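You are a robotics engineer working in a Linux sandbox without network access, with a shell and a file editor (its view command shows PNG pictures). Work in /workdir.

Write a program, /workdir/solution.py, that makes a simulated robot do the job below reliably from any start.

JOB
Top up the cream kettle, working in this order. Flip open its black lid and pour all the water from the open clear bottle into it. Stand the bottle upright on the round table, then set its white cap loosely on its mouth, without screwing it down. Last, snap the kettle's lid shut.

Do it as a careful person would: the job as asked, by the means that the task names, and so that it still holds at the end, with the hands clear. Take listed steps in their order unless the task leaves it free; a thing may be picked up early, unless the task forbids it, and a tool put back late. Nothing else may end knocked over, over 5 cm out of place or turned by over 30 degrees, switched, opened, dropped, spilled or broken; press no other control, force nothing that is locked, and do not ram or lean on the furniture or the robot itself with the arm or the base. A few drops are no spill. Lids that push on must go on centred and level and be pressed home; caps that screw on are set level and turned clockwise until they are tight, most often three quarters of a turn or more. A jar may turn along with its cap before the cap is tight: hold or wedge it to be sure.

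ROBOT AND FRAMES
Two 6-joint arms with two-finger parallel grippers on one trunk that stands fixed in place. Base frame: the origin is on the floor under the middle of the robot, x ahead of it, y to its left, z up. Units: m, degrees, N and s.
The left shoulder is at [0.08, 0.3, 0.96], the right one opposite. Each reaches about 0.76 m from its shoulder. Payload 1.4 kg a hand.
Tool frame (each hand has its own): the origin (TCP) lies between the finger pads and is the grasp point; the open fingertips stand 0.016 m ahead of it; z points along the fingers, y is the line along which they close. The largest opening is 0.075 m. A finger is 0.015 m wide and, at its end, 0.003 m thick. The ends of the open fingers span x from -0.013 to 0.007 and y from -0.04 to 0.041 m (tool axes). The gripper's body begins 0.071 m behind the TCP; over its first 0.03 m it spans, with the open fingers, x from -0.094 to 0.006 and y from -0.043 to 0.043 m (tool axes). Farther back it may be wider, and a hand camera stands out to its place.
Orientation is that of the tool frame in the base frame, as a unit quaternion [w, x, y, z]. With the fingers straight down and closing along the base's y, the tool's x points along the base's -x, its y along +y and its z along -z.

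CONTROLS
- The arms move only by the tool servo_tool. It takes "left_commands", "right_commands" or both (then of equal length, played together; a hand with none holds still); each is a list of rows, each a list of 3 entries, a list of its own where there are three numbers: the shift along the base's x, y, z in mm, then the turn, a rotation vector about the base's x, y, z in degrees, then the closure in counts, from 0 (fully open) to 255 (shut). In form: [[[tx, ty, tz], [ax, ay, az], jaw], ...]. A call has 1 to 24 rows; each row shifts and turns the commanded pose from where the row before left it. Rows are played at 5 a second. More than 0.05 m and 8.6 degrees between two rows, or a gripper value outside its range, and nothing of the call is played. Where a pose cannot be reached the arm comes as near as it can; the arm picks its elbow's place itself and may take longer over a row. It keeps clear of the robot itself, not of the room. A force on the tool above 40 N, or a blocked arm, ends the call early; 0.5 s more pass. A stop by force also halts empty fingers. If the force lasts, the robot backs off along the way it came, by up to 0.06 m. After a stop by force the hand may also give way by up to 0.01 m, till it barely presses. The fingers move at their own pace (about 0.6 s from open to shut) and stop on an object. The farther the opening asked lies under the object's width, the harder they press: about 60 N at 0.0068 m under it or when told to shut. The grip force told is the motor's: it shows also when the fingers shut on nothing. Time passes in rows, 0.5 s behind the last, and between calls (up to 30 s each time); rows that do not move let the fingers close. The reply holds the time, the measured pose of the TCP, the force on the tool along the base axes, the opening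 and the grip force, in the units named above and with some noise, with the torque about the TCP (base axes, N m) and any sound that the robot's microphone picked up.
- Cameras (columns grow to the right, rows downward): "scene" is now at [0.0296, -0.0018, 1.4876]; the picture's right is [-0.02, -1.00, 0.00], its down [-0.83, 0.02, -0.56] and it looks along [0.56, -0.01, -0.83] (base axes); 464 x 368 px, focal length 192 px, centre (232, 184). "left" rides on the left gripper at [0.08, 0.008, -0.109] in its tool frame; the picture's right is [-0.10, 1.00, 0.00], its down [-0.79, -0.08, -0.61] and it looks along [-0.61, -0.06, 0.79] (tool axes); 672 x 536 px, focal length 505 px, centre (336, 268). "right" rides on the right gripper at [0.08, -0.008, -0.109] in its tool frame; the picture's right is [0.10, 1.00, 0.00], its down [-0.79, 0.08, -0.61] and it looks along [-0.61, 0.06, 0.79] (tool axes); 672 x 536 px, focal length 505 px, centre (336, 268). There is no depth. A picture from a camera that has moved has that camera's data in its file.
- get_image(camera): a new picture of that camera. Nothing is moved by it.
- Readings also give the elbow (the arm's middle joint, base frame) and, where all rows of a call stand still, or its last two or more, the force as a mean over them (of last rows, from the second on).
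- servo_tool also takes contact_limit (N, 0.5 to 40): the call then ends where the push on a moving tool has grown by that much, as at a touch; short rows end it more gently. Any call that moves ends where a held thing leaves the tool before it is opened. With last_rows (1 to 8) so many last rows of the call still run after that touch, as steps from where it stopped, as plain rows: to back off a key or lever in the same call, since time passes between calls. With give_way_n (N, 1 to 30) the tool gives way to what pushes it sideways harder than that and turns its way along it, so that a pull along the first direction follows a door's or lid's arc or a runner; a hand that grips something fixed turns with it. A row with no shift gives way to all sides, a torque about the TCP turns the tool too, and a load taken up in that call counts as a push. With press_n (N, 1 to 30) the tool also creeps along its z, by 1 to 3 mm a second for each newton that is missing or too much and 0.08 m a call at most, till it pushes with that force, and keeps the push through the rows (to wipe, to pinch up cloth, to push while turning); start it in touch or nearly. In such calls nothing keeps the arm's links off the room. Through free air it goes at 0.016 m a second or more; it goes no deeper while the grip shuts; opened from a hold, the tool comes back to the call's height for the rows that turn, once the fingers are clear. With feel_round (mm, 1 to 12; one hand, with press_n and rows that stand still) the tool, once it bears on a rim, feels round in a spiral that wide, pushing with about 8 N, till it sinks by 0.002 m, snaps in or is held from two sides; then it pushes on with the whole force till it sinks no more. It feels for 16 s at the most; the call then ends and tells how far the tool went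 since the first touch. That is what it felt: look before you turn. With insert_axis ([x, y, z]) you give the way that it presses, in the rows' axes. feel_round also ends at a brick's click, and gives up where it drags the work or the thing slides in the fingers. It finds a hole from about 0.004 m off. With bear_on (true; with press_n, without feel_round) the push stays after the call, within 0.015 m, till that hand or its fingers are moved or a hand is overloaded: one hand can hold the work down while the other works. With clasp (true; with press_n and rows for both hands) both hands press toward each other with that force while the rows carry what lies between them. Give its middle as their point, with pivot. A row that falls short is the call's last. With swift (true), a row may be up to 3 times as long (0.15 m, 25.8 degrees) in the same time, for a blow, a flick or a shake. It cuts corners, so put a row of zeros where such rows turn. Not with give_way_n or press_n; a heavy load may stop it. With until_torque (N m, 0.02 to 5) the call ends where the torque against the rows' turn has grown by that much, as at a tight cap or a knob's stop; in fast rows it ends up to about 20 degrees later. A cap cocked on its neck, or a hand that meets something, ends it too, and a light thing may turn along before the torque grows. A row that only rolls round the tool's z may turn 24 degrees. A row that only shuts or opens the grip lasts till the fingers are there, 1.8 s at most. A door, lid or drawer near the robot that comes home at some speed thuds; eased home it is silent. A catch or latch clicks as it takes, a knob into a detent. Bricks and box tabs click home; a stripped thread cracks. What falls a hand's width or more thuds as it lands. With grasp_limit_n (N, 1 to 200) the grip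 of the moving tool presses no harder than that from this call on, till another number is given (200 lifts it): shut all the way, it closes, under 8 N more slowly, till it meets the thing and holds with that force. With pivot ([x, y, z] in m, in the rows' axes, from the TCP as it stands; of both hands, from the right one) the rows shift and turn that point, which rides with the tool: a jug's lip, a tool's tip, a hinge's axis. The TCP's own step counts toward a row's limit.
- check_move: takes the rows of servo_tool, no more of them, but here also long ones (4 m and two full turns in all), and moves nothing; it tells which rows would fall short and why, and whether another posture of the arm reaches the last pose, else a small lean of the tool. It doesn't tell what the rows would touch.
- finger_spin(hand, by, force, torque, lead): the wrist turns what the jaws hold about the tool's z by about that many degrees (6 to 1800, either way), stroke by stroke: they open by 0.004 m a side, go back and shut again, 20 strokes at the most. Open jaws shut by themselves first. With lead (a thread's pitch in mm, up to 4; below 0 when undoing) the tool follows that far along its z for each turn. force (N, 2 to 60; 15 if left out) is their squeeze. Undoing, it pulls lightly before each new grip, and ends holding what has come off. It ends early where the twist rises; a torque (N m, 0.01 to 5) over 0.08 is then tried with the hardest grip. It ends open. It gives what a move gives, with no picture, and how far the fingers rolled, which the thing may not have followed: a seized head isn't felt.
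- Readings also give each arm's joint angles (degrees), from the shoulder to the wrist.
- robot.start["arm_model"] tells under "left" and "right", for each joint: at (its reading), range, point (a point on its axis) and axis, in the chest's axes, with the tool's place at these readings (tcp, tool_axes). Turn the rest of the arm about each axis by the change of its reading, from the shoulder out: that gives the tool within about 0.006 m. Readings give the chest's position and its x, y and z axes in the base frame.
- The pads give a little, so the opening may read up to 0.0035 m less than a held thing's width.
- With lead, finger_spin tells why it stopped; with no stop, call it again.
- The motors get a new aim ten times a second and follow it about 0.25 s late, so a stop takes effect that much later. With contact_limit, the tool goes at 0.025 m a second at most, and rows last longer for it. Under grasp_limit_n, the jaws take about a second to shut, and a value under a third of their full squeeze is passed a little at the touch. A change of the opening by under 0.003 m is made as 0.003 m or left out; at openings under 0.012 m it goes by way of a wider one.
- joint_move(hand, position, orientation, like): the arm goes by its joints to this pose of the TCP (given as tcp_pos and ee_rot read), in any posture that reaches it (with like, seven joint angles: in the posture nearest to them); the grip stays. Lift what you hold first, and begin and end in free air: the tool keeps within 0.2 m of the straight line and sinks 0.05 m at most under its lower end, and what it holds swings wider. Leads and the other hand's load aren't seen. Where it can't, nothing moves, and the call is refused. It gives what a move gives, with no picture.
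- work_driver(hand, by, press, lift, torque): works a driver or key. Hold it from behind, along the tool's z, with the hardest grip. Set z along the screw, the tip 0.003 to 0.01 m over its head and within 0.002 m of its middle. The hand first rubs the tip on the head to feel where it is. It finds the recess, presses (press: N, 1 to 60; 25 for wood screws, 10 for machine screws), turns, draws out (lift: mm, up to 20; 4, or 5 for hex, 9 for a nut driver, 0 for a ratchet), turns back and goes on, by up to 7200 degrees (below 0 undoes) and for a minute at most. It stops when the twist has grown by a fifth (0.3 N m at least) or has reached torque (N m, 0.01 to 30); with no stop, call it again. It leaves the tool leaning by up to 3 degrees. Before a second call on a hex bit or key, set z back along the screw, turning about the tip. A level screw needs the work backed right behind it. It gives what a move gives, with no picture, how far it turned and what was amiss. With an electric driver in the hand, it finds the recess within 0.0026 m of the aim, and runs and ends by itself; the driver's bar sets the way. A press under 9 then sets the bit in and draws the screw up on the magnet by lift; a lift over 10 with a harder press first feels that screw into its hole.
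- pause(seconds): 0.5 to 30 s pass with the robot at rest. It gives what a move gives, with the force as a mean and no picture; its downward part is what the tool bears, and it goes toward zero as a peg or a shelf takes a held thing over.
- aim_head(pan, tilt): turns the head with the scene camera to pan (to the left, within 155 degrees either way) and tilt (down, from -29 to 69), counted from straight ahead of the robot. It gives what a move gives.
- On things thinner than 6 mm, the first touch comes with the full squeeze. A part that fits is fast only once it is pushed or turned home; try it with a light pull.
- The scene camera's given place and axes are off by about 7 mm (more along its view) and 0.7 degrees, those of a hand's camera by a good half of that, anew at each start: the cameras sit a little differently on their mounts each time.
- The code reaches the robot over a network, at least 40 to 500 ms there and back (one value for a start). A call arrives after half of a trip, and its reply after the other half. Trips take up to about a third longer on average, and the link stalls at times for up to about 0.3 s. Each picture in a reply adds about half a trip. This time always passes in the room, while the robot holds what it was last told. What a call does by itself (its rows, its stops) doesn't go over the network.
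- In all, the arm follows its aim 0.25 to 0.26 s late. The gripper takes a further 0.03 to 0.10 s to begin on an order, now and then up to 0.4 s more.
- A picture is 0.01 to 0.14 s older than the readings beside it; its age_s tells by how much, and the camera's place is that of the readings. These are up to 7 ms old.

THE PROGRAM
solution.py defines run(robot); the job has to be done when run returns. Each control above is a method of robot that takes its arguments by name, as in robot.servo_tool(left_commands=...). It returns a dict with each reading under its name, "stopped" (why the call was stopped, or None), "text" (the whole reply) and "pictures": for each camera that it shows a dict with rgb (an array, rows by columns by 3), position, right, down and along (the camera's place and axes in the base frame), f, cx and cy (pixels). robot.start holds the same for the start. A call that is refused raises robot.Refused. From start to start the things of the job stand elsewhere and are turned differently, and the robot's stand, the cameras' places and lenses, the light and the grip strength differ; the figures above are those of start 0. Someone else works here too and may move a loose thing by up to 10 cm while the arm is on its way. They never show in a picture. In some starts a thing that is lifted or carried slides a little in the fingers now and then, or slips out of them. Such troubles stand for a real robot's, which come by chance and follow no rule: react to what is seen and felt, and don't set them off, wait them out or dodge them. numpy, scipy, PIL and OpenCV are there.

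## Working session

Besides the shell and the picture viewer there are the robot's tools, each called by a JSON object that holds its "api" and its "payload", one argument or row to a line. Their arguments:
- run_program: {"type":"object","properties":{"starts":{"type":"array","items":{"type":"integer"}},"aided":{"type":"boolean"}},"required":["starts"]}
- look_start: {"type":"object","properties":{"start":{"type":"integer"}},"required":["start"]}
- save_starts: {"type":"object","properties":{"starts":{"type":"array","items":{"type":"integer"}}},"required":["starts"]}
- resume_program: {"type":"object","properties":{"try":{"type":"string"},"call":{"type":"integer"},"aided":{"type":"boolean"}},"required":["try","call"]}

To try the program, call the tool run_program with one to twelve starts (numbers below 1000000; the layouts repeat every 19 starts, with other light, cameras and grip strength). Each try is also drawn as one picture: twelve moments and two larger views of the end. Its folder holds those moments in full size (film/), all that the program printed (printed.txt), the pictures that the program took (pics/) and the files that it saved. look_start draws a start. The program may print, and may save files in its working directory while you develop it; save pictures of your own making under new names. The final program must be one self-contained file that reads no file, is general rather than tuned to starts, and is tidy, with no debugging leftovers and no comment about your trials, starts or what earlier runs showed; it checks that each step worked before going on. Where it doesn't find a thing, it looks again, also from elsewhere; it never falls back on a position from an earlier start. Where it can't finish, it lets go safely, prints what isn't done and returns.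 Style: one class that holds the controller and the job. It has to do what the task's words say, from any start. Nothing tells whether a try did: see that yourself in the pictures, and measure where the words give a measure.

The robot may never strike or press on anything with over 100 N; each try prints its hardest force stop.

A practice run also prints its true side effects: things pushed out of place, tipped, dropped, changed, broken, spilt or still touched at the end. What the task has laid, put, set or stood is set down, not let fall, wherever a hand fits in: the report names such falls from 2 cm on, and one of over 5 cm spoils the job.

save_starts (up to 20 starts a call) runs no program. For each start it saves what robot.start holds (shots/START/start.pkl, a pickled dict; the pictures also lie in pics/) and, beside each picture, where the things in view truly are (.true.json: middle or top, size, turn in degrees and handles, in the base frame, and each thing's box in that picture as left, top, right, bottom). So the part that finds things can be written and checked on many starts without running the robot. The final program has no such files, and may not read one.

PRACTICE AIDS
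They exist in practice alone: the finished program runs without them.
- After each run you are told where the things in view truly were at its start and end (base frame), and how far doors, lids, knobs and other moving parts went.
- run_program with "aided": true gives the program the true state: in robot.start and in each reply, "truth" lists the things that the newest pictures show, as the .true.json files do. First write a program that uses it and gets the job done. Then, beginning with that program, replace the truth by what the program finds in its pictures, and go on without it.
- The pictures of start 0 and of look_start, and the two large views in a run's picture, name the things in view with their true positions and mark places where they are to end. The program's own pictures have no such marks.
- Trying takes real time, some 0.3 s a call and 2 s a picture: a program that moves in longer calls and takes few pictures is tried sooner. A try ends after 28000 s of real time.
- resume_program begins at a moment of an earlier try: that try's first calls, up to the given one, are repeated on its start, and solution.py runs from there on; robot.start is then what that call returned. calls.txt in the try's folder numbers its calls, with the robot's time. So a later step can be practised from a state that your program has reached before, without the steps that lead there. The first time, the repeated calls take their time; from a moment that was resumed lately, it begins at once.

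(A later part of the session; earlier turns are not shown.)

```bash
cd /workdir; cat src/a_geom.py
```

```text
"""Top up a kettle from a bottle, cap the bottle and shut the kettle's lid.

The things are found by matching their outlines with the edges in the pictures. One Kalman
filter holds their poses together with the errors of the arms and cameras, so every picture
also calibrates the arm that took it. Moves are planned for reach and clearance in that model.
Units: m, and degrees wherever an angle is named.
"""
from itertools import product
from types import SimpleNamespace

import cv2
import numpy as np
from numpy.linalg import inv, norm
from scipy.spatial.transform import Rotation

X, Y, Z = np.eye(3)


# ---------------------------------------------------------------- frames (4 x 4, also in stacks)

def frame(position=(0, 0, 0), axes=np.eye(3)):
    position, axes = np.asarray(position, float), np.asarray(axes, float)
    pose = np.zeros(np.broadcast_shapes(position.shape[:-1], axes.shape[:-2]) + (4, 4))
    pose[..., :3, :3], pose[..., :3, 3], pose[..., 3, 3] = axes, position, 1
    return pose


def turn(axis, degrees):
    angle = np.radians(degrees)[..., None, None]
    cross = np.cross(np.eye(3), axis)
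    return frame(axes=np.eye(3) + np.sin(angle) * cross + (1 - np.cos(angle)) * (cross @ cross))


def twist(vector):
    """The frame of a shift and a rotation vector (radians)."""
    return frame(vector[:3], cv2.Rodrigues(np.array(vector[3:], float))[0])


def untwist(pose):
    return np.concatenate([pose[..., :3, 3], Rotation.from_matrix(pose[..., :3, :3]).as_rotvec()], -1)


def apply(pose, points):
    points = np.asarray(points, float)
    if points.ndim == 1:
        return pose[..., :3, :3] @ points + pose[..., :3, 3]
    return points @ np.swapaxes(pose[..., :3, :3], -1, -2) + pose[..., None, :3, 3]


def unit(vectors):
    return vectors / np.maximum(norm(vectors, axis=-1, keepdims=True), 1e-12)


def bearing(vector):
    return np.degrees(np.arctan2(vector[..., 1], vector[..., 0]))


def lean(pose):
    """The angle between a frame's z axis and the vertical."""
    return np.degrees(np.arccos(np.clip(pose[..., 2, 2], -1, 1)))


def apart(a, b):
    """The distance and the angle between two poses."""
    cosine = ((a[..., :3, :3] * b[..., :3, :3]).sum((-1, -2)) - 1) / 2
    return norm(a[..., :3, 3] - b[..., :3, 3], axis=-1), np.degrees(np.arccos(np.clip(cosine, -1, 1)))


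def between(a, b, step=0.01, degrees=3.0):
    """Evenly spaced poses from a to b, without a."""
    distance, angle = apart(a, b)
    count = int(max(distance / step, angle / degrees)) + 1
    share = np.arange(1, count + 1)[:, None] / count
    spin = Rotation.from_matrix(b[:3, :3] @ a[:3, :3].T).as_rotvec()
    return frame(a[:3, 3] + share * (b[:3, 3] - a[:3, 3]),
                 Rotation.from_rotvec(share * spin).as_matrix() @ a[:3, :3])


def grid(*values):
    """All combinations of the values, one array for each."""
    return np.array(list(product(*values)), float).T


# ---------------------------------------------------------------- the arms
# Joints here: pan (to the left), shoulder, elbow, wrist pitch, wrist yaw (to the left), roll.

SIDE = {"left": 1.0, "right": -1.0}
OTHER = {"left": "right", "right": "left"}
UPPER_ARM, FOREARM, WRIST = 0.264, np.array([0.245, 0, 0.06]), 0.074
WRIST_TO_TCP = np.array([0.044, 0, 0.1664])
LEVEL_TOOL = frame(axes=[[0, 0, 1], [0, 1, 0], [-1, 0, 0]])
LOWEST, HIGHEST = np.array([[-140, -88, 2, -88, -88, -118], [140, 118, 175, 88, 88, 118]], float)
COMPLIANCE = np.array([0.6, 0.65, 1.3, 4.0, 4.0, 6.0])  # degrees that a joint gives per N m
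PARKED = {hand: np.array([15 * side, -5, 85, 70, 0, 0]) for hand, side in SIDE.items()}
OPENING = 0.075
STAND = (0.155, 0.45, 0.895)  # how far the robot's stand reaches ahead, to the sides and up
MAST_RADIUS, SHOULDER_RADIUS = 0.07, 0.065


def arm_base(hand):
    return np.array([0.06, 0.3 * SIDE[hand], 0.96])


def tool_pose(position, yaw, pitch, roll=0.0):
    """The tool pointing along yaw, dipped by pitch, with its camera underneath at no roll."""
    return frame(position) @ turn(Z, yaw) @ turn(Y, pitch) @ turn(X, roll) @ LEVEL_TOOL


def arm_chain(hand, q):
    """The frames of shoulder, elbow, wrist pitch joint, wrist centre and tool."""
    q = np.asarray(q, float)
    shoulder = frame(arm_base(hand)) @ turn(Z, q[..., 0]) @ frame(0.02 * X) @ turn(Y, q[..., 1])
    elbow = shoulder @ frame(UPPER_ARM * Z) @ turn(Y, q[..., 2] - 90)
    pitch = elbow @ frame(FOREARM) @ turn(Y, q[..., 3])
    wrist = pitch @ frame(WRIST * X)
    tool = wrist @ turn(Z, q[..., 4]) @ turn(X, q[..., 5]) @ LEVEL_TOOL @ frame(WRIST_TO_TCP)
    return shoulder, elbow, pitch, wrist, tool


def forward(hand, q):
    return arm_chain(hand, q)[-1]


def levers(hand, q):
    """The torque that one newton of weight at the TCP puts on each joint."""
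    heights = forward(hand, q[..., None, :] + 0.01 * np.eye(7, 6, -1))[..., 2, 3]
    return (heights[..., :1] - heights[..., 1:]) / np.radians(0.01)


def inverse(hand, pose):
    """The joint angles of a tool pose and the room left to the limits (degrees, or mm of reach)."""
    wrist = apply(pose, -WRIST_TO_TCP) - arm_base(hand)
    pan = bearing(wrist)
    axes = turn(Z, -pan) @ pose
    pitch = np.arctan2(-axes[..., 2, 2], axes[..., 0, 2])
    up = np.sin(pitch)[..., None] * axes[..., 0, :2] + np.cos(pitch)[..., None] * axes[..., 2, :2]
    out = np.hypot(wrist[..., 0], wrist[..., 1]) - 0.02 - WRIST * np.cos(pitch)
    high = wrist[..., 2] + WRIST * np.sin(pitch)
    span, fore = np.hypot(out, high), norm(FOREARM)
    bend = np.arccos(np.clip((span ** 2 - UPPER_ARM ** 2 - fore ** 2) / (2 * UPPER_ARM * fore), -1, 1))
    shoulder = np.arctan2(out, high) - np.arctan2(fore * np.sin(bend), UPPER_ARM + fore * np.cos(bend))
    elbow = bend + np.arctan2(FOREARM[2], FOREARM[0])
    q = np.degrees(np.stack([np.radians(pan), shoulder, elbow,
                             (pitch - shoulder - elbow + 1.5 * np.pi) % (2 * np.pi) - np.pi,
                             np.arcsin(np.clip(axes[..., 1, 2], -1, 1)),
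                             np.arctan2(up[..., 1], -up[..., 0])], -1))
    return q, np.minimum(np.minimum(q - LOWEST, HIGHEST - q).min(-1), 1000 * (UPPER_ARM + fore - span))


def hand_balls(opening):
    """Balls (x, y, z, radius) in the tool frame that fill the gripper and its camera."""
    finger = [(0.000, 0.006, -0.014, 0.006), (-0.013, 0.005, -0.014, 0.006), (-0.025, 0.005, -0.014, 0.005),
              (-0.003, 0.010, -0.031, 0.009), (-0.022, 0.010, -0.031, 0.009), (-0.040, 0.008, -0.031, 0.008),
              (-0.008, 0.016, -0.054, 0.015), (-0.036, 0.016, -0.054, 0.015), (-0.060, 0.016, -0.056, 0.015),
              (-0.082, 0.016, -0.062, 0.013), (0.002, 0.002, 0.013, 0.003), (-0.004, 0.002, 0.013, 0.003),
              (0.002, 0.003, 0.000, 0.004), (-0.013, 0.003, 0.000, 0.004)]
    balls = [(x, side * (opening / 2 + y), z, r) for x, y, z, r in finger for side in (1, -1)]
    balls += [(x, y, -0.085, 0.016) for x in (-0.078, -0.055, -0.032, -0.009) for y in (-0.04, -0.014, 0.014, 0.04)]
    balls += [(-0.044, 0, z, 0.034) for z in (-0.11, -0.14, -0.17)]
    balls += [(0.01, 0, -0.12, 0.01), (0.035, 0, -0.12, 0.012), (0.06, 0, -0.12, 0.014), (0.088, 0, -0.12, 0.026)]
    return np.array(balls)


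def arm_balls(hand, q, in_hand):
    """The centres and radii of the balls that fill an arm, given those in its tool frame."""
    shoulder, elbow, pitch, wrist, tool = arm_chain(hand, q)
    parts = [(shoulder, [(0, 0, z, 0.05) for z in (0.07, 0.14, 0.2, 0.264)]),
             (elbow, [(x, 0, 0.06, 0.04) for x in (0.06, 0.12, 0.18, 0.245)]),
             (wrist, [(-0.04, 0, 0.03, 0.03), (0, 0, 0.068, 0.042)]), (tool, in_hand)]
    return (np.concatenate([apply(link, np.array(balls)[:, :3]) for link, balls in parts], -2),
            np.concatenate([np.array(balls)[:, 3] for _, balls in parts]))


def gaps_between(balls, others):
    """How near each of a stack of sets of balls comes to another set."""
    (centres, radii), gap = balls, np.full(balls[0].shape[:-2], 0.08)
    low, high = centres.reshape(-1, 3).min(0), centres.reshape(-1, 3).max(0)
    for centre, radius in zip(*others):
        if norm(centre - np.clip(centre, low, high)) < radius + 0.12:
            gap = np.minimum(gap, (norm(centres - centre, axis=-1) - radii).min(-1) - radius)
    return gap


# ---------------------------------------------------------------- the things
# Each frame lies under the thing's axis at its foot. The kettle's x points to its handle, and
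# the lid has the kettle's frame while it is shut. Profiles are rows of (radius, height).

def arc(centre, radius, first, last, count):
    angle = np.radians(np.linspace(first, last, count))
    return centre + radius * np.stack([np.cos(angle), np.sin(angle)], 1)


TABLE_TOP, TABLE_RADIUS, WALL = 0.72, 0.2985, 0.31
KETTLE_WALL = np.array([(0.078, 0.0164), (0.0749, 0.06), (0.0697, 0.105), (0.0647, 0.15), (0.0598, 0.19)])
KETTLE_FOOT, KETTLE_RIM, KETTLE_MOUTH = 0.0754, 0.196, 0.055
HANDLE = np.insert(np.vstack([(0.06, 0.1771), arc((0.0936, 0.1514), 0.029, 90, 0, 4), (0.1226, 0.134),
                              (0.1226, 0.087), arc((0.0936, 0.0694), 0.029, 0, -90, 4), (0.075, 0.0357)]), 1, 0, 1)
HANDLE_RADIUS = 0.0114
GAUGE = np.array([(r * np.cos(np.radians(a)), r * np.sin(np.radians(a)), z) for a, r, z in
                  ((-112, 0.0772, 0.0424), (-112, 0.0664, 0.1444), (-92.5, 0.0664, 0.1444), (-92.5, 0.0772, 0.0424))])
SWITCH, SPOUT = np.array([0.047, -0.096, 0.022]), np.array([-0.062, 0, 0.18])
LID_DOME = np.vstack([arc((0.054, 0.1977), 0.0049, -15, 72, 40),
                      [(0.0555 * r, 0.2024 + 0.0056 * (1 - r * r)) for r in np.linspace(0.97, 0.05, 29)]])
LID_RADIUS, LID_BRIM, LID_PLUG, LID_CUT, LID_OPEN = 0.059, 0.1963, 0.1922, -0.039, 82.0
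HINGE, KNOB = np.array([0.0615, 0, 0.199]), np.array([-0.013, 0, 0.2216])
KNOB_HEAD = arc((0.0067, KNOB[2]), 0.0049, -85, 85, 18)
BOTTLE = np.array([(0.0308, 0.006), (0.0308, 0.1498), (0.0238, 0.1602), (0.0238, 0.175)])
BOTTLE_RADIUS, (MOUTH_RADIUS, BOTTLE_HEIGHT) = BOTTLE[0, 0], BOTTLE[-1]
CAP_RADIUS, CAP_SKIRT, CAP_SEAT = 0.0268, 0.0143, BOTTLE_HEIGHT - 0.009
WIDTH = {"bottle": 2 * BOTTLE_RADIUS, "cap": 2 * CAP_RADIUS}
CAP_PINCH = np.array([0.002, 0, 0.0168])  # the point of the fingers that meets the cap's foot
BOTTLE_GRASPS = (2, 0.125), (8, 0.111), (15, 0.095)  # the tool's pitch and its height on the bottle
NOZZLE = np.array([(0.0083, CAP_SKIRT), (0.0017, 0.05)])
FINGER = np.array([(0.0055, 0.022, -0.0465), (0.0053, 0.0075, -0.0113), (0.0053, 0.0026, 0.016),
                   (0.0048, 0, 0.0154), (-0.0057, 0, 0.0154), (-0.0188, 0, 0.0006), (-0.0568, 0.003, -0.038)])
# Pouring: the bottle's tilt, and how far its lip is short of the kettle's axis and above the rim.
POUR = np.array([(0, 0.105, 0.085), (35, 0.045, 0.075), (50, 0.028, 0.067), (85, 0.018, 0.04), (103, 0.014, 0.04),
                 (120, 0.01, 0.04)])
EXTENT = {"kettle": ((0.02, 0, 0.1), 0.13), "lid": ((0, 0, 0.205), 0.06),
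          "bottle": ((0, 0, 0.09), 0.095), "cap": ((0, 0, 0.02), 0.035)}


def lid_turn(degrees):
    return frame(HINGE) @ turn(Y, degrees) @ frame(-HINGE)


def distance_to(name, points):
    """How far points in a thing's frame lie outside it."""
    x, y, z = np.moveaxis(points, -1, 0)
    radius = np.hypot(x, y)

    def outside(side, low, high):
        end = np.maximum(low - z, z - high)
        return np.where((side > 0) & (end > 0), np.hypot(side, end), np.maximum(side, end))

    def lathed(profile, low):
        return outside(radius - np.interp(z, profile[:, 1], profile[:, 0]), low, profile[-1, 1])

    if name == "table":
        return outside(radius - TABLE_RADIUS, -0.03, 0)
    if name == "kettle":
        dx, dz = np.abs(x - 0.06) - 0.0336, np.abs(z - 0.1104) - 0.041
        loop = np.hypot(np.maximum(dx, 0), np.maximum(dz, 0)) + np.minimum(np.maximum(dx, dz), 0) - 0.029
        body = np.vstack([(KETTLE_FOOT - 0.001, 0), KETTLE_WALL, (LID_RADIUS - 0.001, KETTLE_RIM)])
        return np.minimum.reduce([lathed(body, 0), np.maximum(np.hypot(loop, y) - HANDLE_RADIUS, 0.05 - x),
                                  outside(np.hypot(x - SPOUT[0], y) - 0.021, 0.165, KETTLE_RIM),
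                                  outside(np.hypot(x - SWITCH[0], y - SWITCH[1]) - 0.02, 0.017, 0.027)])
    if name == "lid":
        plate = outside(radius - LID_RADIUS + 0.001, LID_BRIM, np.interp(radius, *LID_DOME[:10:-1].T))
        plug = outside(radius - KETTLE_MOUTH + 0.003, LID_PLUG, LID_BRIM + 0.002)
        return np.maximum(np.minimum(plate, plug), LID_CUT - x)
    if name == "knob":
        return outside(np.hypot(x - KNOB[0], y) - 0.012, LID_BRIM, KNOB[2] + 0.005)
    if name == "bottle":
        return lathed(BOTTLE, 0)
    return np.minimum(outside(radius - CAP_RADIUS, 0, CAP_SKIRT), lathed(NOZZLE, 0))


def carried(name, pose):
    """Balls that fill a thing that is carried at this pose."""
    if name == "bottle":
        balls = [(0, 0, z, BOTTLE_RADIUS) for z in np.linspace(0.031, 0.14, 7)]
        rings = (0.026, 0.005), (0.019, BOTTLE_HEIGHT - 0.005)
    else:
        balls, rings = [(0, 0, 0.025, 0.008), (0, 0, 0.044, 0.006)], [(0.022, 0.005)]
    balls = np.array(balls + [(x, y, z, 0.005) for r, z in rings for x, y in arc(0, r, 0, 324, 10)])
    return np.c_[apply(pose, balls[:, :3]), balls[:, 3]]


# Outlines as seen from an eye: points, outward normals across the line of sight, and validity.

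def along(corners, count):
    """Points and directions along a line through the corners, the same number on each stretch."""
    at = (np.arange(count) + 0.5) / count * (len(corners) - 1)
    stretch = np.diff(corners, axis=0)[at.astype(int)]
    return corners[at.astype(int)] + stretch * (at % 1)[:, None], unit(stretch)


def silhouette(profile, eye, count=None, centre=np.zeros(3)):
    points, tangents = along(profile, count) if count else (profile, unit(np.gradient(profile, axis=0)))
    (r, z), (down, out), eye = points.T, tangents.T, eye - centre
    cosine = (r + down * (eye[2] - z) / np.maximum(out, 1e-6)) / max(np.hypot(*eye[:2]), 1e-6)
    angle = np.arctan2(eye[1], eye[0]) + np.arccos(np.clip(cosine, -1, 1)) * [[1], [-1]]
    radial = np.stack([np.cos(angle), np.sin(angle), 0 * angle], -1)
    return ((radial * r[:, None] + z[:, None] * Z + centre).reshape(-1, 3),
            (radial * out[:, None] - down[:, None] * Z).reshape(-1, 3), np.tile(np.abs(cosine) < 1, 2))


def crease(points, tangents, outward, eye):
    normals = unit(np.cross(tangents, points - eye))
    return points, normals * np.where((normals * outward).sum(-1) < 0, -1, 1)[:, None], np.ones(len(points), bool)


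def ring(radius, height, eye, out, up, count):
    radial = np.insert(arc(0, 1, 0, 360, count + 1)[1:], 2, 0, 1)
    return crease(radius * radial + height * Z, np.cross(Z, radial), out * radial + up * Z, eye)


def tube(path, radius, eye, count):
    axis, tangents = along(path, count)
    sight = axis - eye - tangents * ((axis - eye) * tangents).sum(1)[:, None]
    sine = np.minimum(radius / norm(sight, axis=1, keepdims=True), 1)
    side = np.cross(tangents, unit(sight)) * np.sqrt(1 - sine ** 2)
    normals = np.vstack([side - unit(sight) * sine, -side - unit(sight) * sine])
    return np.vstack([axis, axis]) + radius * normals, normals, np.ones(2 * count, bool)


def only(outline, test):
    return outline[0], outline[1], outline[2] & test(outline[0])


def outlines(name, eye, opened):
    """A thing's outlines, each with a flag that tells whether its inner side is the darker one."""
    def facing(points):
        return (unit(points * [1, 1, 0]) * unit(eye - points)).sum(1) > 0.2

    def off_spout(points):
        return (points[:, 0] > -0.035) | (points[:, 2] < 0.14)

    if name == "table":
        return [(ring(TABLE_RADIUS, 0, eye, 1, 0, 240), False)]
    if name == "kettle":
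        sides = [along(GAUGE[[i - 1, i]], 12 if i % 2 else 3) for i in range(4)]
        points, tangents = (np.vstack(part) for part in zip(*sides))
        return [(ring(KETTLE_FOOT, 0, eye, 1, -1, 72), True),
                (only(ring(KETTLE_WALL[0, 0] + 0.0005, KETTLE_WALL[0, 1], eye, 0, 1, 72), facing), True),
                (only(silhouette(KETTLE_WALL, eye, 28), off_spout), False),
                (tube(HANDLE, HANDLE_RADIUS, eye, 33), True),
                (only(crease(points, tangents, points - GAUGE.mean(0), eye), facing), True)]
    if name == "lid":
        cut = np.array([(LID_CUT + 1e-4, y, LID_BRIM + 0.004) for y in np.linspace(-0.04, 0.04, 14)])
        rims = [silhouette(LID_DOME, eye), ring(LID_RADIUS, LID_BRIM, eye, 1, -1, 64), crease(cut, Y, -X, eye)]
        rims += [ring(KETTLE_MOUTH - 0.003, LID_PLUG, eye, 1, -1, 64)] * opened
        points, normals, valid = (np.concatenate(part) for part in zip(*rims))
        valid &= points[:, 0] > LID_CUT
        outermost = (normals @ points[valid].T).max(1) - (normals * points).sum(1) < 0.001
        return [((points, normals, valid & outermost), not opened and eye[2] > 0.35),
                (silhouette(KNOB_HEAD, eye, centre=KNOB * X), False)]
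    if name == "bottle":
        return [(silhouette(BOTTLE[:2], eye, 28), False), (silhouette(BOTTLE[1:], eye, 8), False),
                (ring(MOUTH_RADIUS, BOTTLE_HEIGHT, eye, 1, 1, 40), False),
                (only(ring(0.0265, 0, eye, 1, -1, 32), lambda p: ((eye - p) * (unit(p) - Z)).sum(1) > 0), False)]
    if name == "cap":
        return [(ring(CAP_RADIUS, CAP_SKIRT, eye, 1, 1, 40), False), (ring(CAP_RADIUS, 0, eye, 1, -1, 40), False),
                (silhouette(np.array([(CAP_RADIUS, 0), (CAP_RADIUS, CAP_SKIRT)]), eye, 4), False),
                (silhouette(NOZZLE, eye, 8), False)]
    fingers = []
    for side in (1, -1):
        stretches = [along((FINGER[i:i + 2] + OPENING / 2 * Y) * [1, side, 1], count)
                     for i, count in enumerate((14, 10, 3, 4, 8, 12))]
        points, tangents = (np.vstack(part) for part in zip(*stretches))
        fingers.append((crease(points, tangents, side * np.cross(points - eye, tangents), eye), True))
    return fingers


# ---------------------------------------------------------------- pictures

def read_picture(camera, picture):
    lab = cv2.cvtColor(np.asarray(picture["rgb"], np.float32) / 255, cv2.COLOR_RGB2Lab)
    lab[..., 0] *= np.clip(75 / np.percentile(lab[..., 0], 85), 0.9, 1.8)
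    lab[..., 1:] = cv2.GaussianBlur(lab[..., 1:], (0, 0), 1.0)
    lab = cv2.GaussianBlur(lab, (0, 0), 0.6)
    gx, gy = (cv2.Sobel(lab, cv2.CV_32F, *order, scale=1 / 8) for order in ((1, 0), (0, 1)))
    direction = np.dstack([(gx * gx - gy * gy).sum(-1), 2 * (gx * gy).sum(-1)])
    slope = np.dstack([gx[..., 0], gy[..., 0]])
    edges = np.dstack([direction / ((gx * gx + gy * gy).sum(-1, keepdims=True) + 1),
                       1.2 * slope / np.sqrt((slope * slope).sum(-1, keepdims=True) + 16)])
    white = np.median(lab[lab[..., 0] > np.percentile(lab[..., 0], 75)], axis=0)
    colour, darkness = norm(lab[..., 1:] - white[1:], axis=-1) / 4 - 1, 3.5 - 7 * lab[..., 0] / white[0]
    tinted = np.clip(np.maximum(colour, darkness), 0, 1)
    left, _, right = np.linalg.svd(np.array([picture["right"], picture["down"], picture["along"]], float).T)
    return SimpleNamespace(camera=camera, lab=lab, edges=edges, tinted=tinted.astype(np.float32),
                           pose=frame(picture["position"], left @ right),
                           f=picture["f"], centre=np.array([picture["cx"], picture["cy"]]) - 0.5,
                           free=np.ones(lab.shape[:2], bool), grain=0.4 if camera == "scene" else 1.0)


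def project(view, points):
    return points[..., :2] / np.maximum(points[..., 2:], 1e-3) * view.f + view.centre


def sample(image, pixels, border=cv2.BORDER_CONSTANT):
    return np.concatenate([cv2.remap(image, pixels[i:i + 30000].astype(np.float32), None, cv2.INTER_LINEAR,
                                     borderMode=border) for i in range(0, len(pixels), 30000)])


def edge_field(view, blur, masked=True):
    edges = view.edges * view.free[..., None] if masked else view.edges
    return cv2.GaussianBlur(edges, (0, 0), blur) if blur else edges


def agreement(field, pixels, normals, dark):
    """How well the picture's edges run along outline points: near 1 on an edge, near 0 by chance."""
    found, (nx, ny) = sample(field, pixels), np.moveaxis(normals, -1, 0)
    return np.where(dark, found[..., 2] * nx + found[..., 3] * ny,
                    found[..., 0] * (nx * nx - ny * ny) + found[..., 1] * 2 * nx * ny)


def nearest_edges(view, marks, reach):
    """The offset along each mark's normal to the likeliest edge, and that edge's strength."""
    step = 0.5 if reach < 4 else 1.0
    steps = np.arange(-np.ceil(reach) - 1, np.ceil(reach) + 1.01, step)
    across = marks.pixels[:, None] + marks.normals[:, None] * steps[:, None]
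    tangents = (marks.normals[:, ::-1] * [1, -1])[:, None] * view.grain
    profile = sum(sample(view.lab, across + k * tangents, cv2.BORDER_REPLICATE) for k in (-1.5, 0, 1.5)) / 3
    slope = np.gradient(profile, step, axis=1)
    size = np.where(marks.dark[:, None], np.maximum(slope[..., 0], 0) / 2, np.sqrt((slope ** 2 * [1, 2, 2]).sum(-1)))
    before, here, after = size[:, :-2], size[:, 1:-1], size[:, 2:]
    strength = here / (here + 1.5) * ((here >= before) & (here > after))
    offset = steps[1:-1] + step * np.clip((before - after) / np.minimum(2 * (before + after) - 4 * here, -1e-6), -1, 1)
    likeliest = np.arange(len(size)), (strength * np.exp(-0.5 * (steps[1:-1] / reach) ** 2)).argmax(1)
    return offset[likeliest], strength[likeliest]
```

```bash
cd /workdir; cat src/b_est.py
```

```text
class Failure(Exception):
    """A step of the job that cannot be done."""


BLOCKS = ["scene", "table", "kettle", "lid", "bottle", "cap"] + [
    hand + part for hand in SIDE for part in ("_joints", "_slack", "_mount")]
SLOT = {name: slice(6 * i, 6 * i + 6) for i, name in enumerate(BLOCKS)}
SIZE = 6 * len(BLOCKS)
SLACK = (2.0, 2.0, 2.0, 0.3, 0.3, 0.3)
FAINT = ("table", "bottle", "cap")
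FOUND = {"table": 0.4, "kettle": 0.52, "bottle": 0.5, "cap": 0.42}


def variances(spread):
    """The covariance of a pose with these standard deviations in mm and degrees."""
    return np.diag(np.r_[np.array(spread[:3]) / 1000, np.radians(spread[3:])] ** 2)


def parts(name):
    return [name, "lid"] if name == "kettle" else [name] if name else []


def best(plans, trouble):
    if not plans:
        raise Failure(trouble)
    return max(plans, key=lambda plan: plan.merit)


class KettleJob:
    def __init__(self, robot):
        self.robot = robot
        self.note(robot.start)
        self.command = dict(self.read)
        self.jaw = {hand: 0 for hand in SIDE}
        self.load = {hand: 0.0 for hand in SIDE}
        self.trim = {hand: np.zeros(6) for hand in SIDE}
        self.holder = {"bottle": None, "cap": None}
        self.known, self.view, self.heard, self.attempt = [], None, "", 0
        self.mean = {name: np.zeros(6) if name.endswith("_joints") else np.eye(4) for name in BLOCKS}
        self.cov = np.zeros((SIZE, SIZE))
        self.doubt("scene", (4, 4, 7, 0.5, 0.5, 0.5))
        self.given = {"scene": read_picture("scene", robot.start["pictures"]["scene"]).pose}
        for hand in SIDE:
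            self.given[hand] = inv(self.read[hand]) @ read_picture(hand, robot.start["pictures"][hand]).pose
            self.doubt(hand + "_slack", SLACK)
            self.doubt(hand + "_mount", (2.5, 2.5, 5, 0.25, 0.25, 0.25))
            self.cov[SLOT[hand + "_joints"], SLOT[hand + "_joints"]] = np.diag(
                np.radians([0.9, 1.4, 1.7, 2.8, 2.2, 3.8]) ** 2)

    # ------------------------------------------------------------ the model of the scene

    def note(self, reply):
        self.state = reply
        self.read = {hand: frame(reply[hand + "_tcp_pos"],
                                 Rotation.from_quat(np.roll(reply[hand + "_ee_rot"], -1)).as_matrix()) for hand in SIDE}

    def joints(self, hand):
        pan, shoulder, _, elbow, pitch, yaw, roll = self.state[hand + "_joint angles"]
        return np.array([-SIDE[hand] * pan, shoulder, elbow, pitch, SIDE[hand] * (yaw - 90), -SIDE[hand] * roll])

    def true_joints(self, hand):
        return self.joints(hand) + np.degrees(self.mean[hand + "_joints"])

    def shifted(self, change):
        return {name: value + change[SLOT[name]] if name.endswith("_joints") else value @ twist(change[SLOT[name]])
                for name, value in self.mean.items()}

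    def frames(self, change=None):
        """The estimated poses of the tools, cameras and things, after a change of the estimate."""
        mean = self.mean if change is None else self.shifted(change)
        poses = {"scene_camera": self.given["scene"] @ mean["scene"], "table": mean["table"], "kettle": mean["kettle"]}
        poses["lid"] = poses["knob"] = mean["kettle"] @ frame(HINGE) @ mean["lid"] @ frame(-HINGE)
        for hand in SIDE:
            read, true = forward(hand, self.joints(hand) + np.degrees([np.zeros(6), mean[hand + "_joints"]]))
            poses[hand] = true @ inv(read) @ self.read[hand] @ mean[hand + "_slack"]
            poses[hand + "_camera"] = poses[hand] @ self.given[hand] @ mean[hand + "_mount"]
        for name, holder in self.holder.items():
            poses[name] = poses[holder] @ mean[name] if holder else mean[name]
        return poses

    def pose(self, name):
        return self.frames()[name]

    def lid_angle(self):
        return np.degrees(untwist(self.mean["lid"])[4])

    def doubt(self, name, spread, pivot=(0, 0, 0)):
        """Add doubt about a pose, with its turns taken about a point of its frame."""
        lever = np.eye(6)
        lever[:3, 3:] = np.cross(np.eye(3), pivot)
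        self.cov[SLOT[name], SLOT[name]] += lever @ variances(spread) @ lever.T

    def put(self, name, pose, spread):
        """Start a thing's estimate afresh."""
        self.mean[name] = pose
        self.cov[SLOT[name], :] = self.cov[:, SLOT[name]] = 0
        self.doubt(name, spread)
        if name not in self.known:
            self.known.append(name)

    def stand(self, name, pose, spread):
        """Start afresh with a thing that stands upright on the table."""
        upright = frame([*pose[:2, 3], TABLE_TOP]) @ turn(Z, bearing(pose[:2, 0]) * (name == "kettle"))
        self.put(name, upright, (spread, spread, 0, 0, 0, spread if name == "kettle" else 0))

    def set_lid(self, angle, spread=0):
        self.put("lid", turn(Y, angle), (0, 0, 0, 0, spread, 0))

    def loosen(self, hand, kept):
        """Keep only a share of what is known about the arm's play, which changes as it moves."""
        slot = SLOT[hand + "_slack"]
        self.mean[hand + "_slack"] = twist(kept * untwist(self.mean[hand + "_slack"]))
        self.cov[slot, :] *= kept
        self.cov[:, slot] *= kept
        self.cov[slot, slot] += (1 - kept ** 2) * variances(SLACK)

    # ------------------------------------------------------------ matching the model with a picture

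    def cover(self, view):
        """Mark the pixels that the robot itself fills."""
        poses, covered = self.frames(), np.zeros(view.free.shape, np.uint8)
        to_camera = inv(poses[view.camera + "_camera"])
        if view.camera == "scene":
            for hand in SIDE:
                centres, radii = arm_balls(hand, self.true_joints(hand), hand_balls(self.state[hand + "_width"]))
                centres = apply(to_camera, centres)
                for pixel, size in zip(project(view, centres), view.f * radii / np.maximum(centres[:, 2], 0.05)):
                    cv2.circle(covered, tuple(np.clip(pixel, -9999, 9999).astype(int).tolist()), int(size + 2), 1, -1)
        else:
            half = self.state[view.camera + "_width"] / 2
            finger = np.vstack([FINGER, [(0.006, 0.03, -0.055), (0.006, 0.03, -0.07), (0.006, 0, -0.07)]])
            body = grid((-0.09, 0.006), (-0.06, 0.06), (-0.064, -0.09)).T
            for corners in (finger + half * Y, (finger + half * Y) * [1, -1, 1], body):
                pixels = project(view, apply(to_camera @ poses[view.camera], corners))
                cv2.fillConvexPoly(covered, cv2.convexHull(pixels.astype(np.int32)), 1)
            covered = cv2.dilate(covered, np.ones((13, 13), np.uint8))
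        view.free = covered == 0

    def hidden(self, view, poses, points, owners, blockers):
        """Which points the things, or the arm opposite the camera, hide from it; the bottle shows its own far side."""
        eye, hidden = poses[view.camera + "_camera"][:3, 3], np.zeros(len(points), bool)
        length, sight = norm(eye - points, axis=1), unit(eye - points)
        for name in blockers:
            middle, size = EXTENT[name]
            nearest = ((apply(poses[name], middle) - points) * sight).sum(1)
            first, last = np.clip(nearest - size, 0.002, length), np.clip(nearest + size, 0.002, length)
            steps = first[:, None] + (last - first)[:, None] * np.linspace(0, 1, 24) ** 1.3
            rays = apply(inv(poses[name]), points[:, None] + sight[:, None] * steps[..., None])
            hidden |= (distance_to(name, rays) < -0.0003).any(1) & (name != "bottle" or owners != name)
        if view.camera in SIDE:
            hand = OTHER[view.camera]
            centres, radii = arm_balls(hand, self.true_joints(hand), hand_balls(self.state[hand + "_width"]))
            offsets = centres - points[:, None]
            nearest = np.clip((offsets * sight[:, None]).sum(-1), 0, length[:, None])
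            hidden |= (norm(offsets - nearest[..., None] * sight[:, None], axis=-1) < radii + 0.002).any(1)
        return hidden

    def marks(self, view, poses, names, blockers=None, clipped=True):
        """The outline points of the named things that the camera should see."""
        if blockers is None:
            blockers = [name for name in self.known if name != "table"]
        camera, pieces = poses[view.camera + "_camera"], []
        for name in names:
            to_camera = inv(camera) @ poses[name]
            for (points, normals, valid), dark in outlines(name, inv(to_camera)[:3, 3], int(self.lid_angle() > 20)):
                seen = apply(to_camera, points)
                pixels = project(view, seen)
                valid = valid & (seen[:, 2] > 0.03)
                if clipped:
                    valid &= (pixels > 3).all(1) & (pixels < np.array(view.free.shape[::-1]) - 4).all(1)
                    if name not in SIDE:
                        valid[valid] = view.free[tuple(pixels[valid].astype(int).T[::-1])]
                kept = np.flatnonzero(valid)
                kept = kept[np.unique(pixels[kept] // (4 * view.grain) @ [1, 10000], return_index=True)[1]]
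                pieces.append((np.full(len(kept), name), apply(poses[name], points[kept]),
                              normals[kept] @ poses[name][:3, :3].T, pixels[kept], np.full(len(kept), dark)))
        owners, points, normals, pixels, dark = (np.concatenate(part) for part in zip(*pieces))
        shown = np.isin(owners, list(SIDE)) | ~self.hidden(view, poses, points + 0.001 * normals, owners, blockers)
        return SimpleNamespace(names=owners[shown], points=points[shown], across=normals[shown], pixels=pixels[shown],
                               normals=unit((normals[shown] @ camera[:3, :3])[:, :2]), dark=dark[shown])

    def sensitivities(self, view, names):
        """How each thing moves in the camera's frame (shift and turn) with each estimated value."""
        def seen(change):
            poses = self.frames(change)
            return inv(poses[view.camera + "_camera"]) @ np.array([poses[name] for name in names])

        rates, back = np.zeros((len(names), 6, SIZE)), inv(seen(None))
        for i in np.flatnonzero(np.diag(self.cov) > 0):
            rates[..., i] = untwist(seen(np.eye(SIZE)[i] * 1e-5) @ back) / 1e-5
        return dict(zip(names, rates))

    @staticmethod
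    def pixel_rates(view, poses, marks, rates):
        points = apply(inv(poses[view.camera + "_camera"]), marks.points)
        rates = np.array([rates[name] for name in marks.names])
        motion = rates[:, :3] + np.cross(rates[:, 3:], points[..., None], axis=1)
        return (motion[:, :2] - (points[:, :2] / points[:, 2:])[..., None] * motion[:, 2:]) * (
            view.f / points[:, 2, None, None])

    def rough_fit(self, view, names, rates):
        """The change of the estimate, drawn from its doubt, under which the outlines agree best."""
        poses = self.frames()
        marks = self.marks(view, poses, names)
        if len(marks.names) < 10:
            return np.zeros(SIZE)
        values, vectors = np.linalg.eigh(self.cov)
        root = vectors * np.sqrt(np.maximum(values, 0))
        moves = self.pixel_rates(view, poses, marks, rates) @ root
        _, sizes, modes = np.linalg.svd((moves * marks.normals[..., None]).sum(1), full_matrices=False)
        sizes = sizes / np.sqrt(len(moves)) / view.grain
        modes, sizes = modes[sizes > 0.4][:12], sizes[sizes > 0.4][:12]
        if not len(modes):
            return np.zeros(SIZE)
        moves, random = (moves @ modes.T).astype(np.float32), np.random.default_rng(0)
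        tries = random.normal(size=(int(np.clip(300 * sizes[0], 500, 6000)), len(modes))) * 1.3
        tries[0] = 0
        for blur, keep in ((5, 60), (4, 40), (3, 30), (2.5, 20), (2, 10), (1.5, 1)):
            field = edge_field(view, blur * view.grain, masked=names[0] not in SIDE)
            pixels = marks.pixels + np.einsum("pik,tk->tpi", moves, tries.astype(np.float32), optimize=True)
            score = agreement(field, pixels, marks.normals, marks.dark).mean(1) * blur - 0.004 * (tries ** 2).sum(1)
            fittest = tries[np.argsort(-score)[:keep]]
            tries = np.repeat(fittest, 900 // keep, 0)
            tries = np.vstack([fittest, tries + random.normal(size=tries.shape) * np.minimum(0.5 * blur / sizes, 0.6)])
        return root @ modes.T @ fittest[0]

    def fit(self, view, names, rough=True):
        """Fit the estimate to a picture, without keeping the result yet."""
        rates = self.sensitivities(view, names)
        change = self.rough_fit(view, names, rates) if rough else np.zeros(SIZE)
        information = np.zeros((SIZE, SIZE))
        for reach in np.array([7, 5, 4, 3, 3]) * (1 + view.grain) / 2:
            poses = self.frames(change)
            marks = self.marks(view, poses, names)
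            if not len(marks.names):
                break
            offsets, strengths = nearest_edges(view, marks, reach)
            slopes = (self.pixel_rates(view, poses, marks, rates) * marks.normals[..., None]).sum(1)
            weights = strengths / (1 + (offsets / (0.35 * reach)) ** 2) ** 2
            for name in names:
                own = marks.names == name
                weights[own] *= min(1, 40 / max(own.sum(), 1))
            information = slopes.T @ (slopes * weights[:, None])
            change = self.cov @ np.linalg.solve(np.eye(SIZE) + information @ self.cov,
                                                slopes.T @ (weights * (offsets + slopes @ change)))
        marks = self.marks(view, self.frames(change), names)
        counts = {name: int((marks.names == name).sum()) for name in names}
        scores = dict.fromkeys(names, 0.0)
        if len(marks.names):
            field = edge_field(view, 0.7 * view.grain, masked=False)
            agree = agreement(field, marks.pixels[None], marks.normals, marks.dark)[0]
            scores = {name: agree[marks.names == name].sum() / max(counts[name], 1) for name in names}
        return SimpleNamespace(change=change, information=information, counts=counts, scores=scores,
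                               support=sum((scores[name] - 0.35) * counts[name] for name in names))

    def keep(self, fitted):
        self.mean = self.shifted(fitted.change)
        cov = self.cov @ inv(np.eye(SIZE) + fitted.information @ self.cov)
        self.cov = (cov + cov.T) / 2

    def blemish(self, view, name, places):
        """A cap is white, so colour or dark where it would be counts against a place."""
        if name != "cap":
            return np.zeros(len(places))
        top = np.insert(np.vstack([arc(0, 0.008, 0, 240, 3), arc(0, 0.02, 0, 315, 8)]), 2, CAP_SKIRT / 2, 1)
        pixels = project(view, apply(inv(self.pose(view.camera + "_camera")), places[:, None] + top))
        return 0.6 * sample(view.tinted * view.free, pixels).mean(1)

    def scan(self, view, name, around, radius):
        """The likeliest places for a thing that stands within the radius of a point."""
        poses, step = self.frames(), 0.004 if name in ("bottle", "cap") else 0.007
        camera = poses[view.camera + "_camera"]
        places = grid(*[np.arange(-radius, radius, step)] * 2, [0]).T
        places = places[norm(places, axis=1) < radius] + [*around[:2], TABLE_TOP]
        if name != "table":
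            places = places[norm(places - poses["table"][:3, 3], axis=1) < TABLE_RADIUS - 0.03]
            axes = apply(inv(camera), places[:, None] + EXTENT[name][0][2] * np.array([[1], [2]]) * Z)
            in_view = (axes[..., 2] > 0.08) & (np.abs(project(view, axes) / view.centre - 1) < 1).all(-1)
            places = places[in_view.any(1)]
        if name in ("bottle", "cap"):
            others = [other for other in ("kettle", "bottle") if other != name and other in self.standing()]
            for other in others:
                places = places[distance_to(other, apply(inv(poses[other]), places + 0.01 * Z)) > 0.02]
            places = places[~self.hidden(view, poses, places + EXTENT[name][0][2] * Z, name, others)]
        if not len(places):
            return []
        stands = frame(places) @ turn(Z, bearing(camera[:3, 3] - places))
        typical = stands[norm(places - places.mean(0), axis=1).argmin()]
        names = parts(name)
        field, found = edge_field(view, max(0.4 * step * view.f / norm(typical[:3, 3] - camera[:3, 3]), 1.1)), []
        for yaw in range(0, 360, 15) if name == "kettle" else [0]:
            poses[name] = typical @ turn(Z, yaw)
            if name == "kettle":
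                poses["lid"] = poses[name] @ lid_turn(self.lid_angle())
            marks = self.marks(view, poses, names, [n for n in names if n != "table"], False)
            some = slice(None, None, len(marks.dark) // 120 + 1)
            moved = (inv(camera) @ stands @ inv(typical)).astype(np.float32)
            normals = unit((marks.across[some] @ np.swapaxes(moved[:, :3, :3], 1, 2))[..., :2])
            pixels = project(view, apply(moved, marks.points[some]))
            agree = agreement(field, pixels, normals, marks.dark[some]).mean(1)
            found.append((agree - self.blemish(view, name, places), np.full(len(places), yaw)))
        scores, yaws = (np.concatenate(part) for part in zip(*found))
        stands, peaks = np.tile(stands, (len(found), 1, 1)), []
        while len(peaks) < (7 if name == "kettle" else 3) and scores.max() > 0:
            i = scores.argmax()
            peaks.append(stands[i] @ turn(Z, yaws[i]))
            near = norm(stands[:, :3, 3] - stands[i, :3, 3], axis=1) < 0.025
            scores[near & (np.abs((yaws - yaws[i] + 180) % 360 - 180) < 40)] = 0
        return peaks

    def rate(self, view, name, rough):
        """Where a standing thing fits a picture best within its doubt, and how well."""
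        names = parts(name)
        fitted = self.fit(view, names, rough)
        place = self.frames(fitted.change)[name]
        score = sum(fitted.scores[n] * fitted.counts[n] for n in names) / max(sum(fitted.counts.values()), 40)
        score -= self.blemish(view, name, place[None, :3, 3])[0]
        return SimpleNamespace(place=place, score=score, merit=fitted.support / 150 if name == "kettle" else score)

    def rate_place(self, view, name, place, rough):
        """Rate a standing thing near another place, leaving the estimate as it is."""
        before = dict(self.mean), self.cov, self.known
        self.cov, self.known = np.zeros((SIZE, SIZE)), list(dict.fromkeys(self.known + parts(name)))
        self.stand(name, place, 6)
        rating = self.rate(view, name, rough)
        self.mean, self.cov, self.known = before
        return rating

    def search(self, view, name, around, radius, rough=False):
        """The best place for a standing thing."""
        return max([self.rate_place(view, name, place, rough) for place in self.scan(view, name, around, radius)],
                   key=lambda found: found.merit, default=SimpleNamespace(place=frame(around), score=0))

    def match(self, view, names):
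        """Update the estimate from those of the named things that the picture bears out."""
        for _ in range(3):
            if not names:
                break
            fitted = self.fit(view, names)
            shown = [name for name in names if fitted.counts[name]]
            names = [name for name in shown if fitted.scores[name] > (0.35 if name in FAINT else 0.45)]
            if names and sum(fitted.counts[name] for name in shown if name not in names) < 8:
                self.keep(fitted)
                return {name: fitted.scores[name] for name in names if fitted.counts[name] >= 12}
        return {}

    def picture(self, camera):
        view = read_picture(camera, self.robot.get_image(camera=camera)["pictures"][camera])
        if camera in SIDE:
            self.read[camera] = view.pose @ inv(self.given[camera])
        else:
            self.given[camera] = view.pose
        self.cover(view)
        return view

    def follow_up(self, view, name, radius):
        """Search round a standing thing's place, and start afresh if it has been moved or turned."""
        here = self.rate(view, name, rough=True)
        borne_out = here.score > FOUND[name]
        if borne_out and name != "kettle":
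            return False
        found = self.search(view, name, here.place[:3, 3], radius, rough=not borne_out)
        distance, angle = apart(here.place, found.place)
        if found.score < FOUND[name] or found.merit < here.merit + 0.08 or borne_out and distance < 0.01 and angle < 8:
            return False
        self.stand(name, found.place, 8)
        return True

    def follow_slide(self, view):
        """Find how far the held bottle has slid along its axis."""
        hold, options = self.mean["bottle"], []
        for slide in np.arange(0, BOTTLE_HEIGHT - inv(hold)[2, 3], 0.022):
            self.mean["bottle"] = hold @ frame(-slide * Z)
            fitted = self.fit(view, ["bottle"])
            if slide == 0 or fitted.scores["bottle"] >= 0.55:
                options.append((fitted.support - 5 * (slide > 0), slide))
        self.mean["bottle"] = hold @ frame(-max(options, default=(0, 0))[1] * Z)

    def look(self, camera, target=None, radius=0.13):
        """Take a picture and update the estimate; gives the scores of the things that it shows."""
        view = self.view = self.picture(camera)
        seen = self.match(view, [name for name in self.known if name not in parts(target)])
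        for name in self.standing():
            if name != target and name not in seen and len(self.marks(view, self.frames(), [name]).names) > 25 \
                    and camera != "scene" and self.follow_up(view, name, 0.13):
                seen.update(self.match(view, parts(name)))
        if target in self.standing():
            self.follow_up(view, target, radius)
        elif target == "bottle" and self.holder[target] != camera:
            self.follow_slide(view)
        return {**seen, **self.match(view, parts(target))}

    def standing(self):
        return [name for name in self.known if name in FOUND and name != "table" and not self.holder.get(name)]
```

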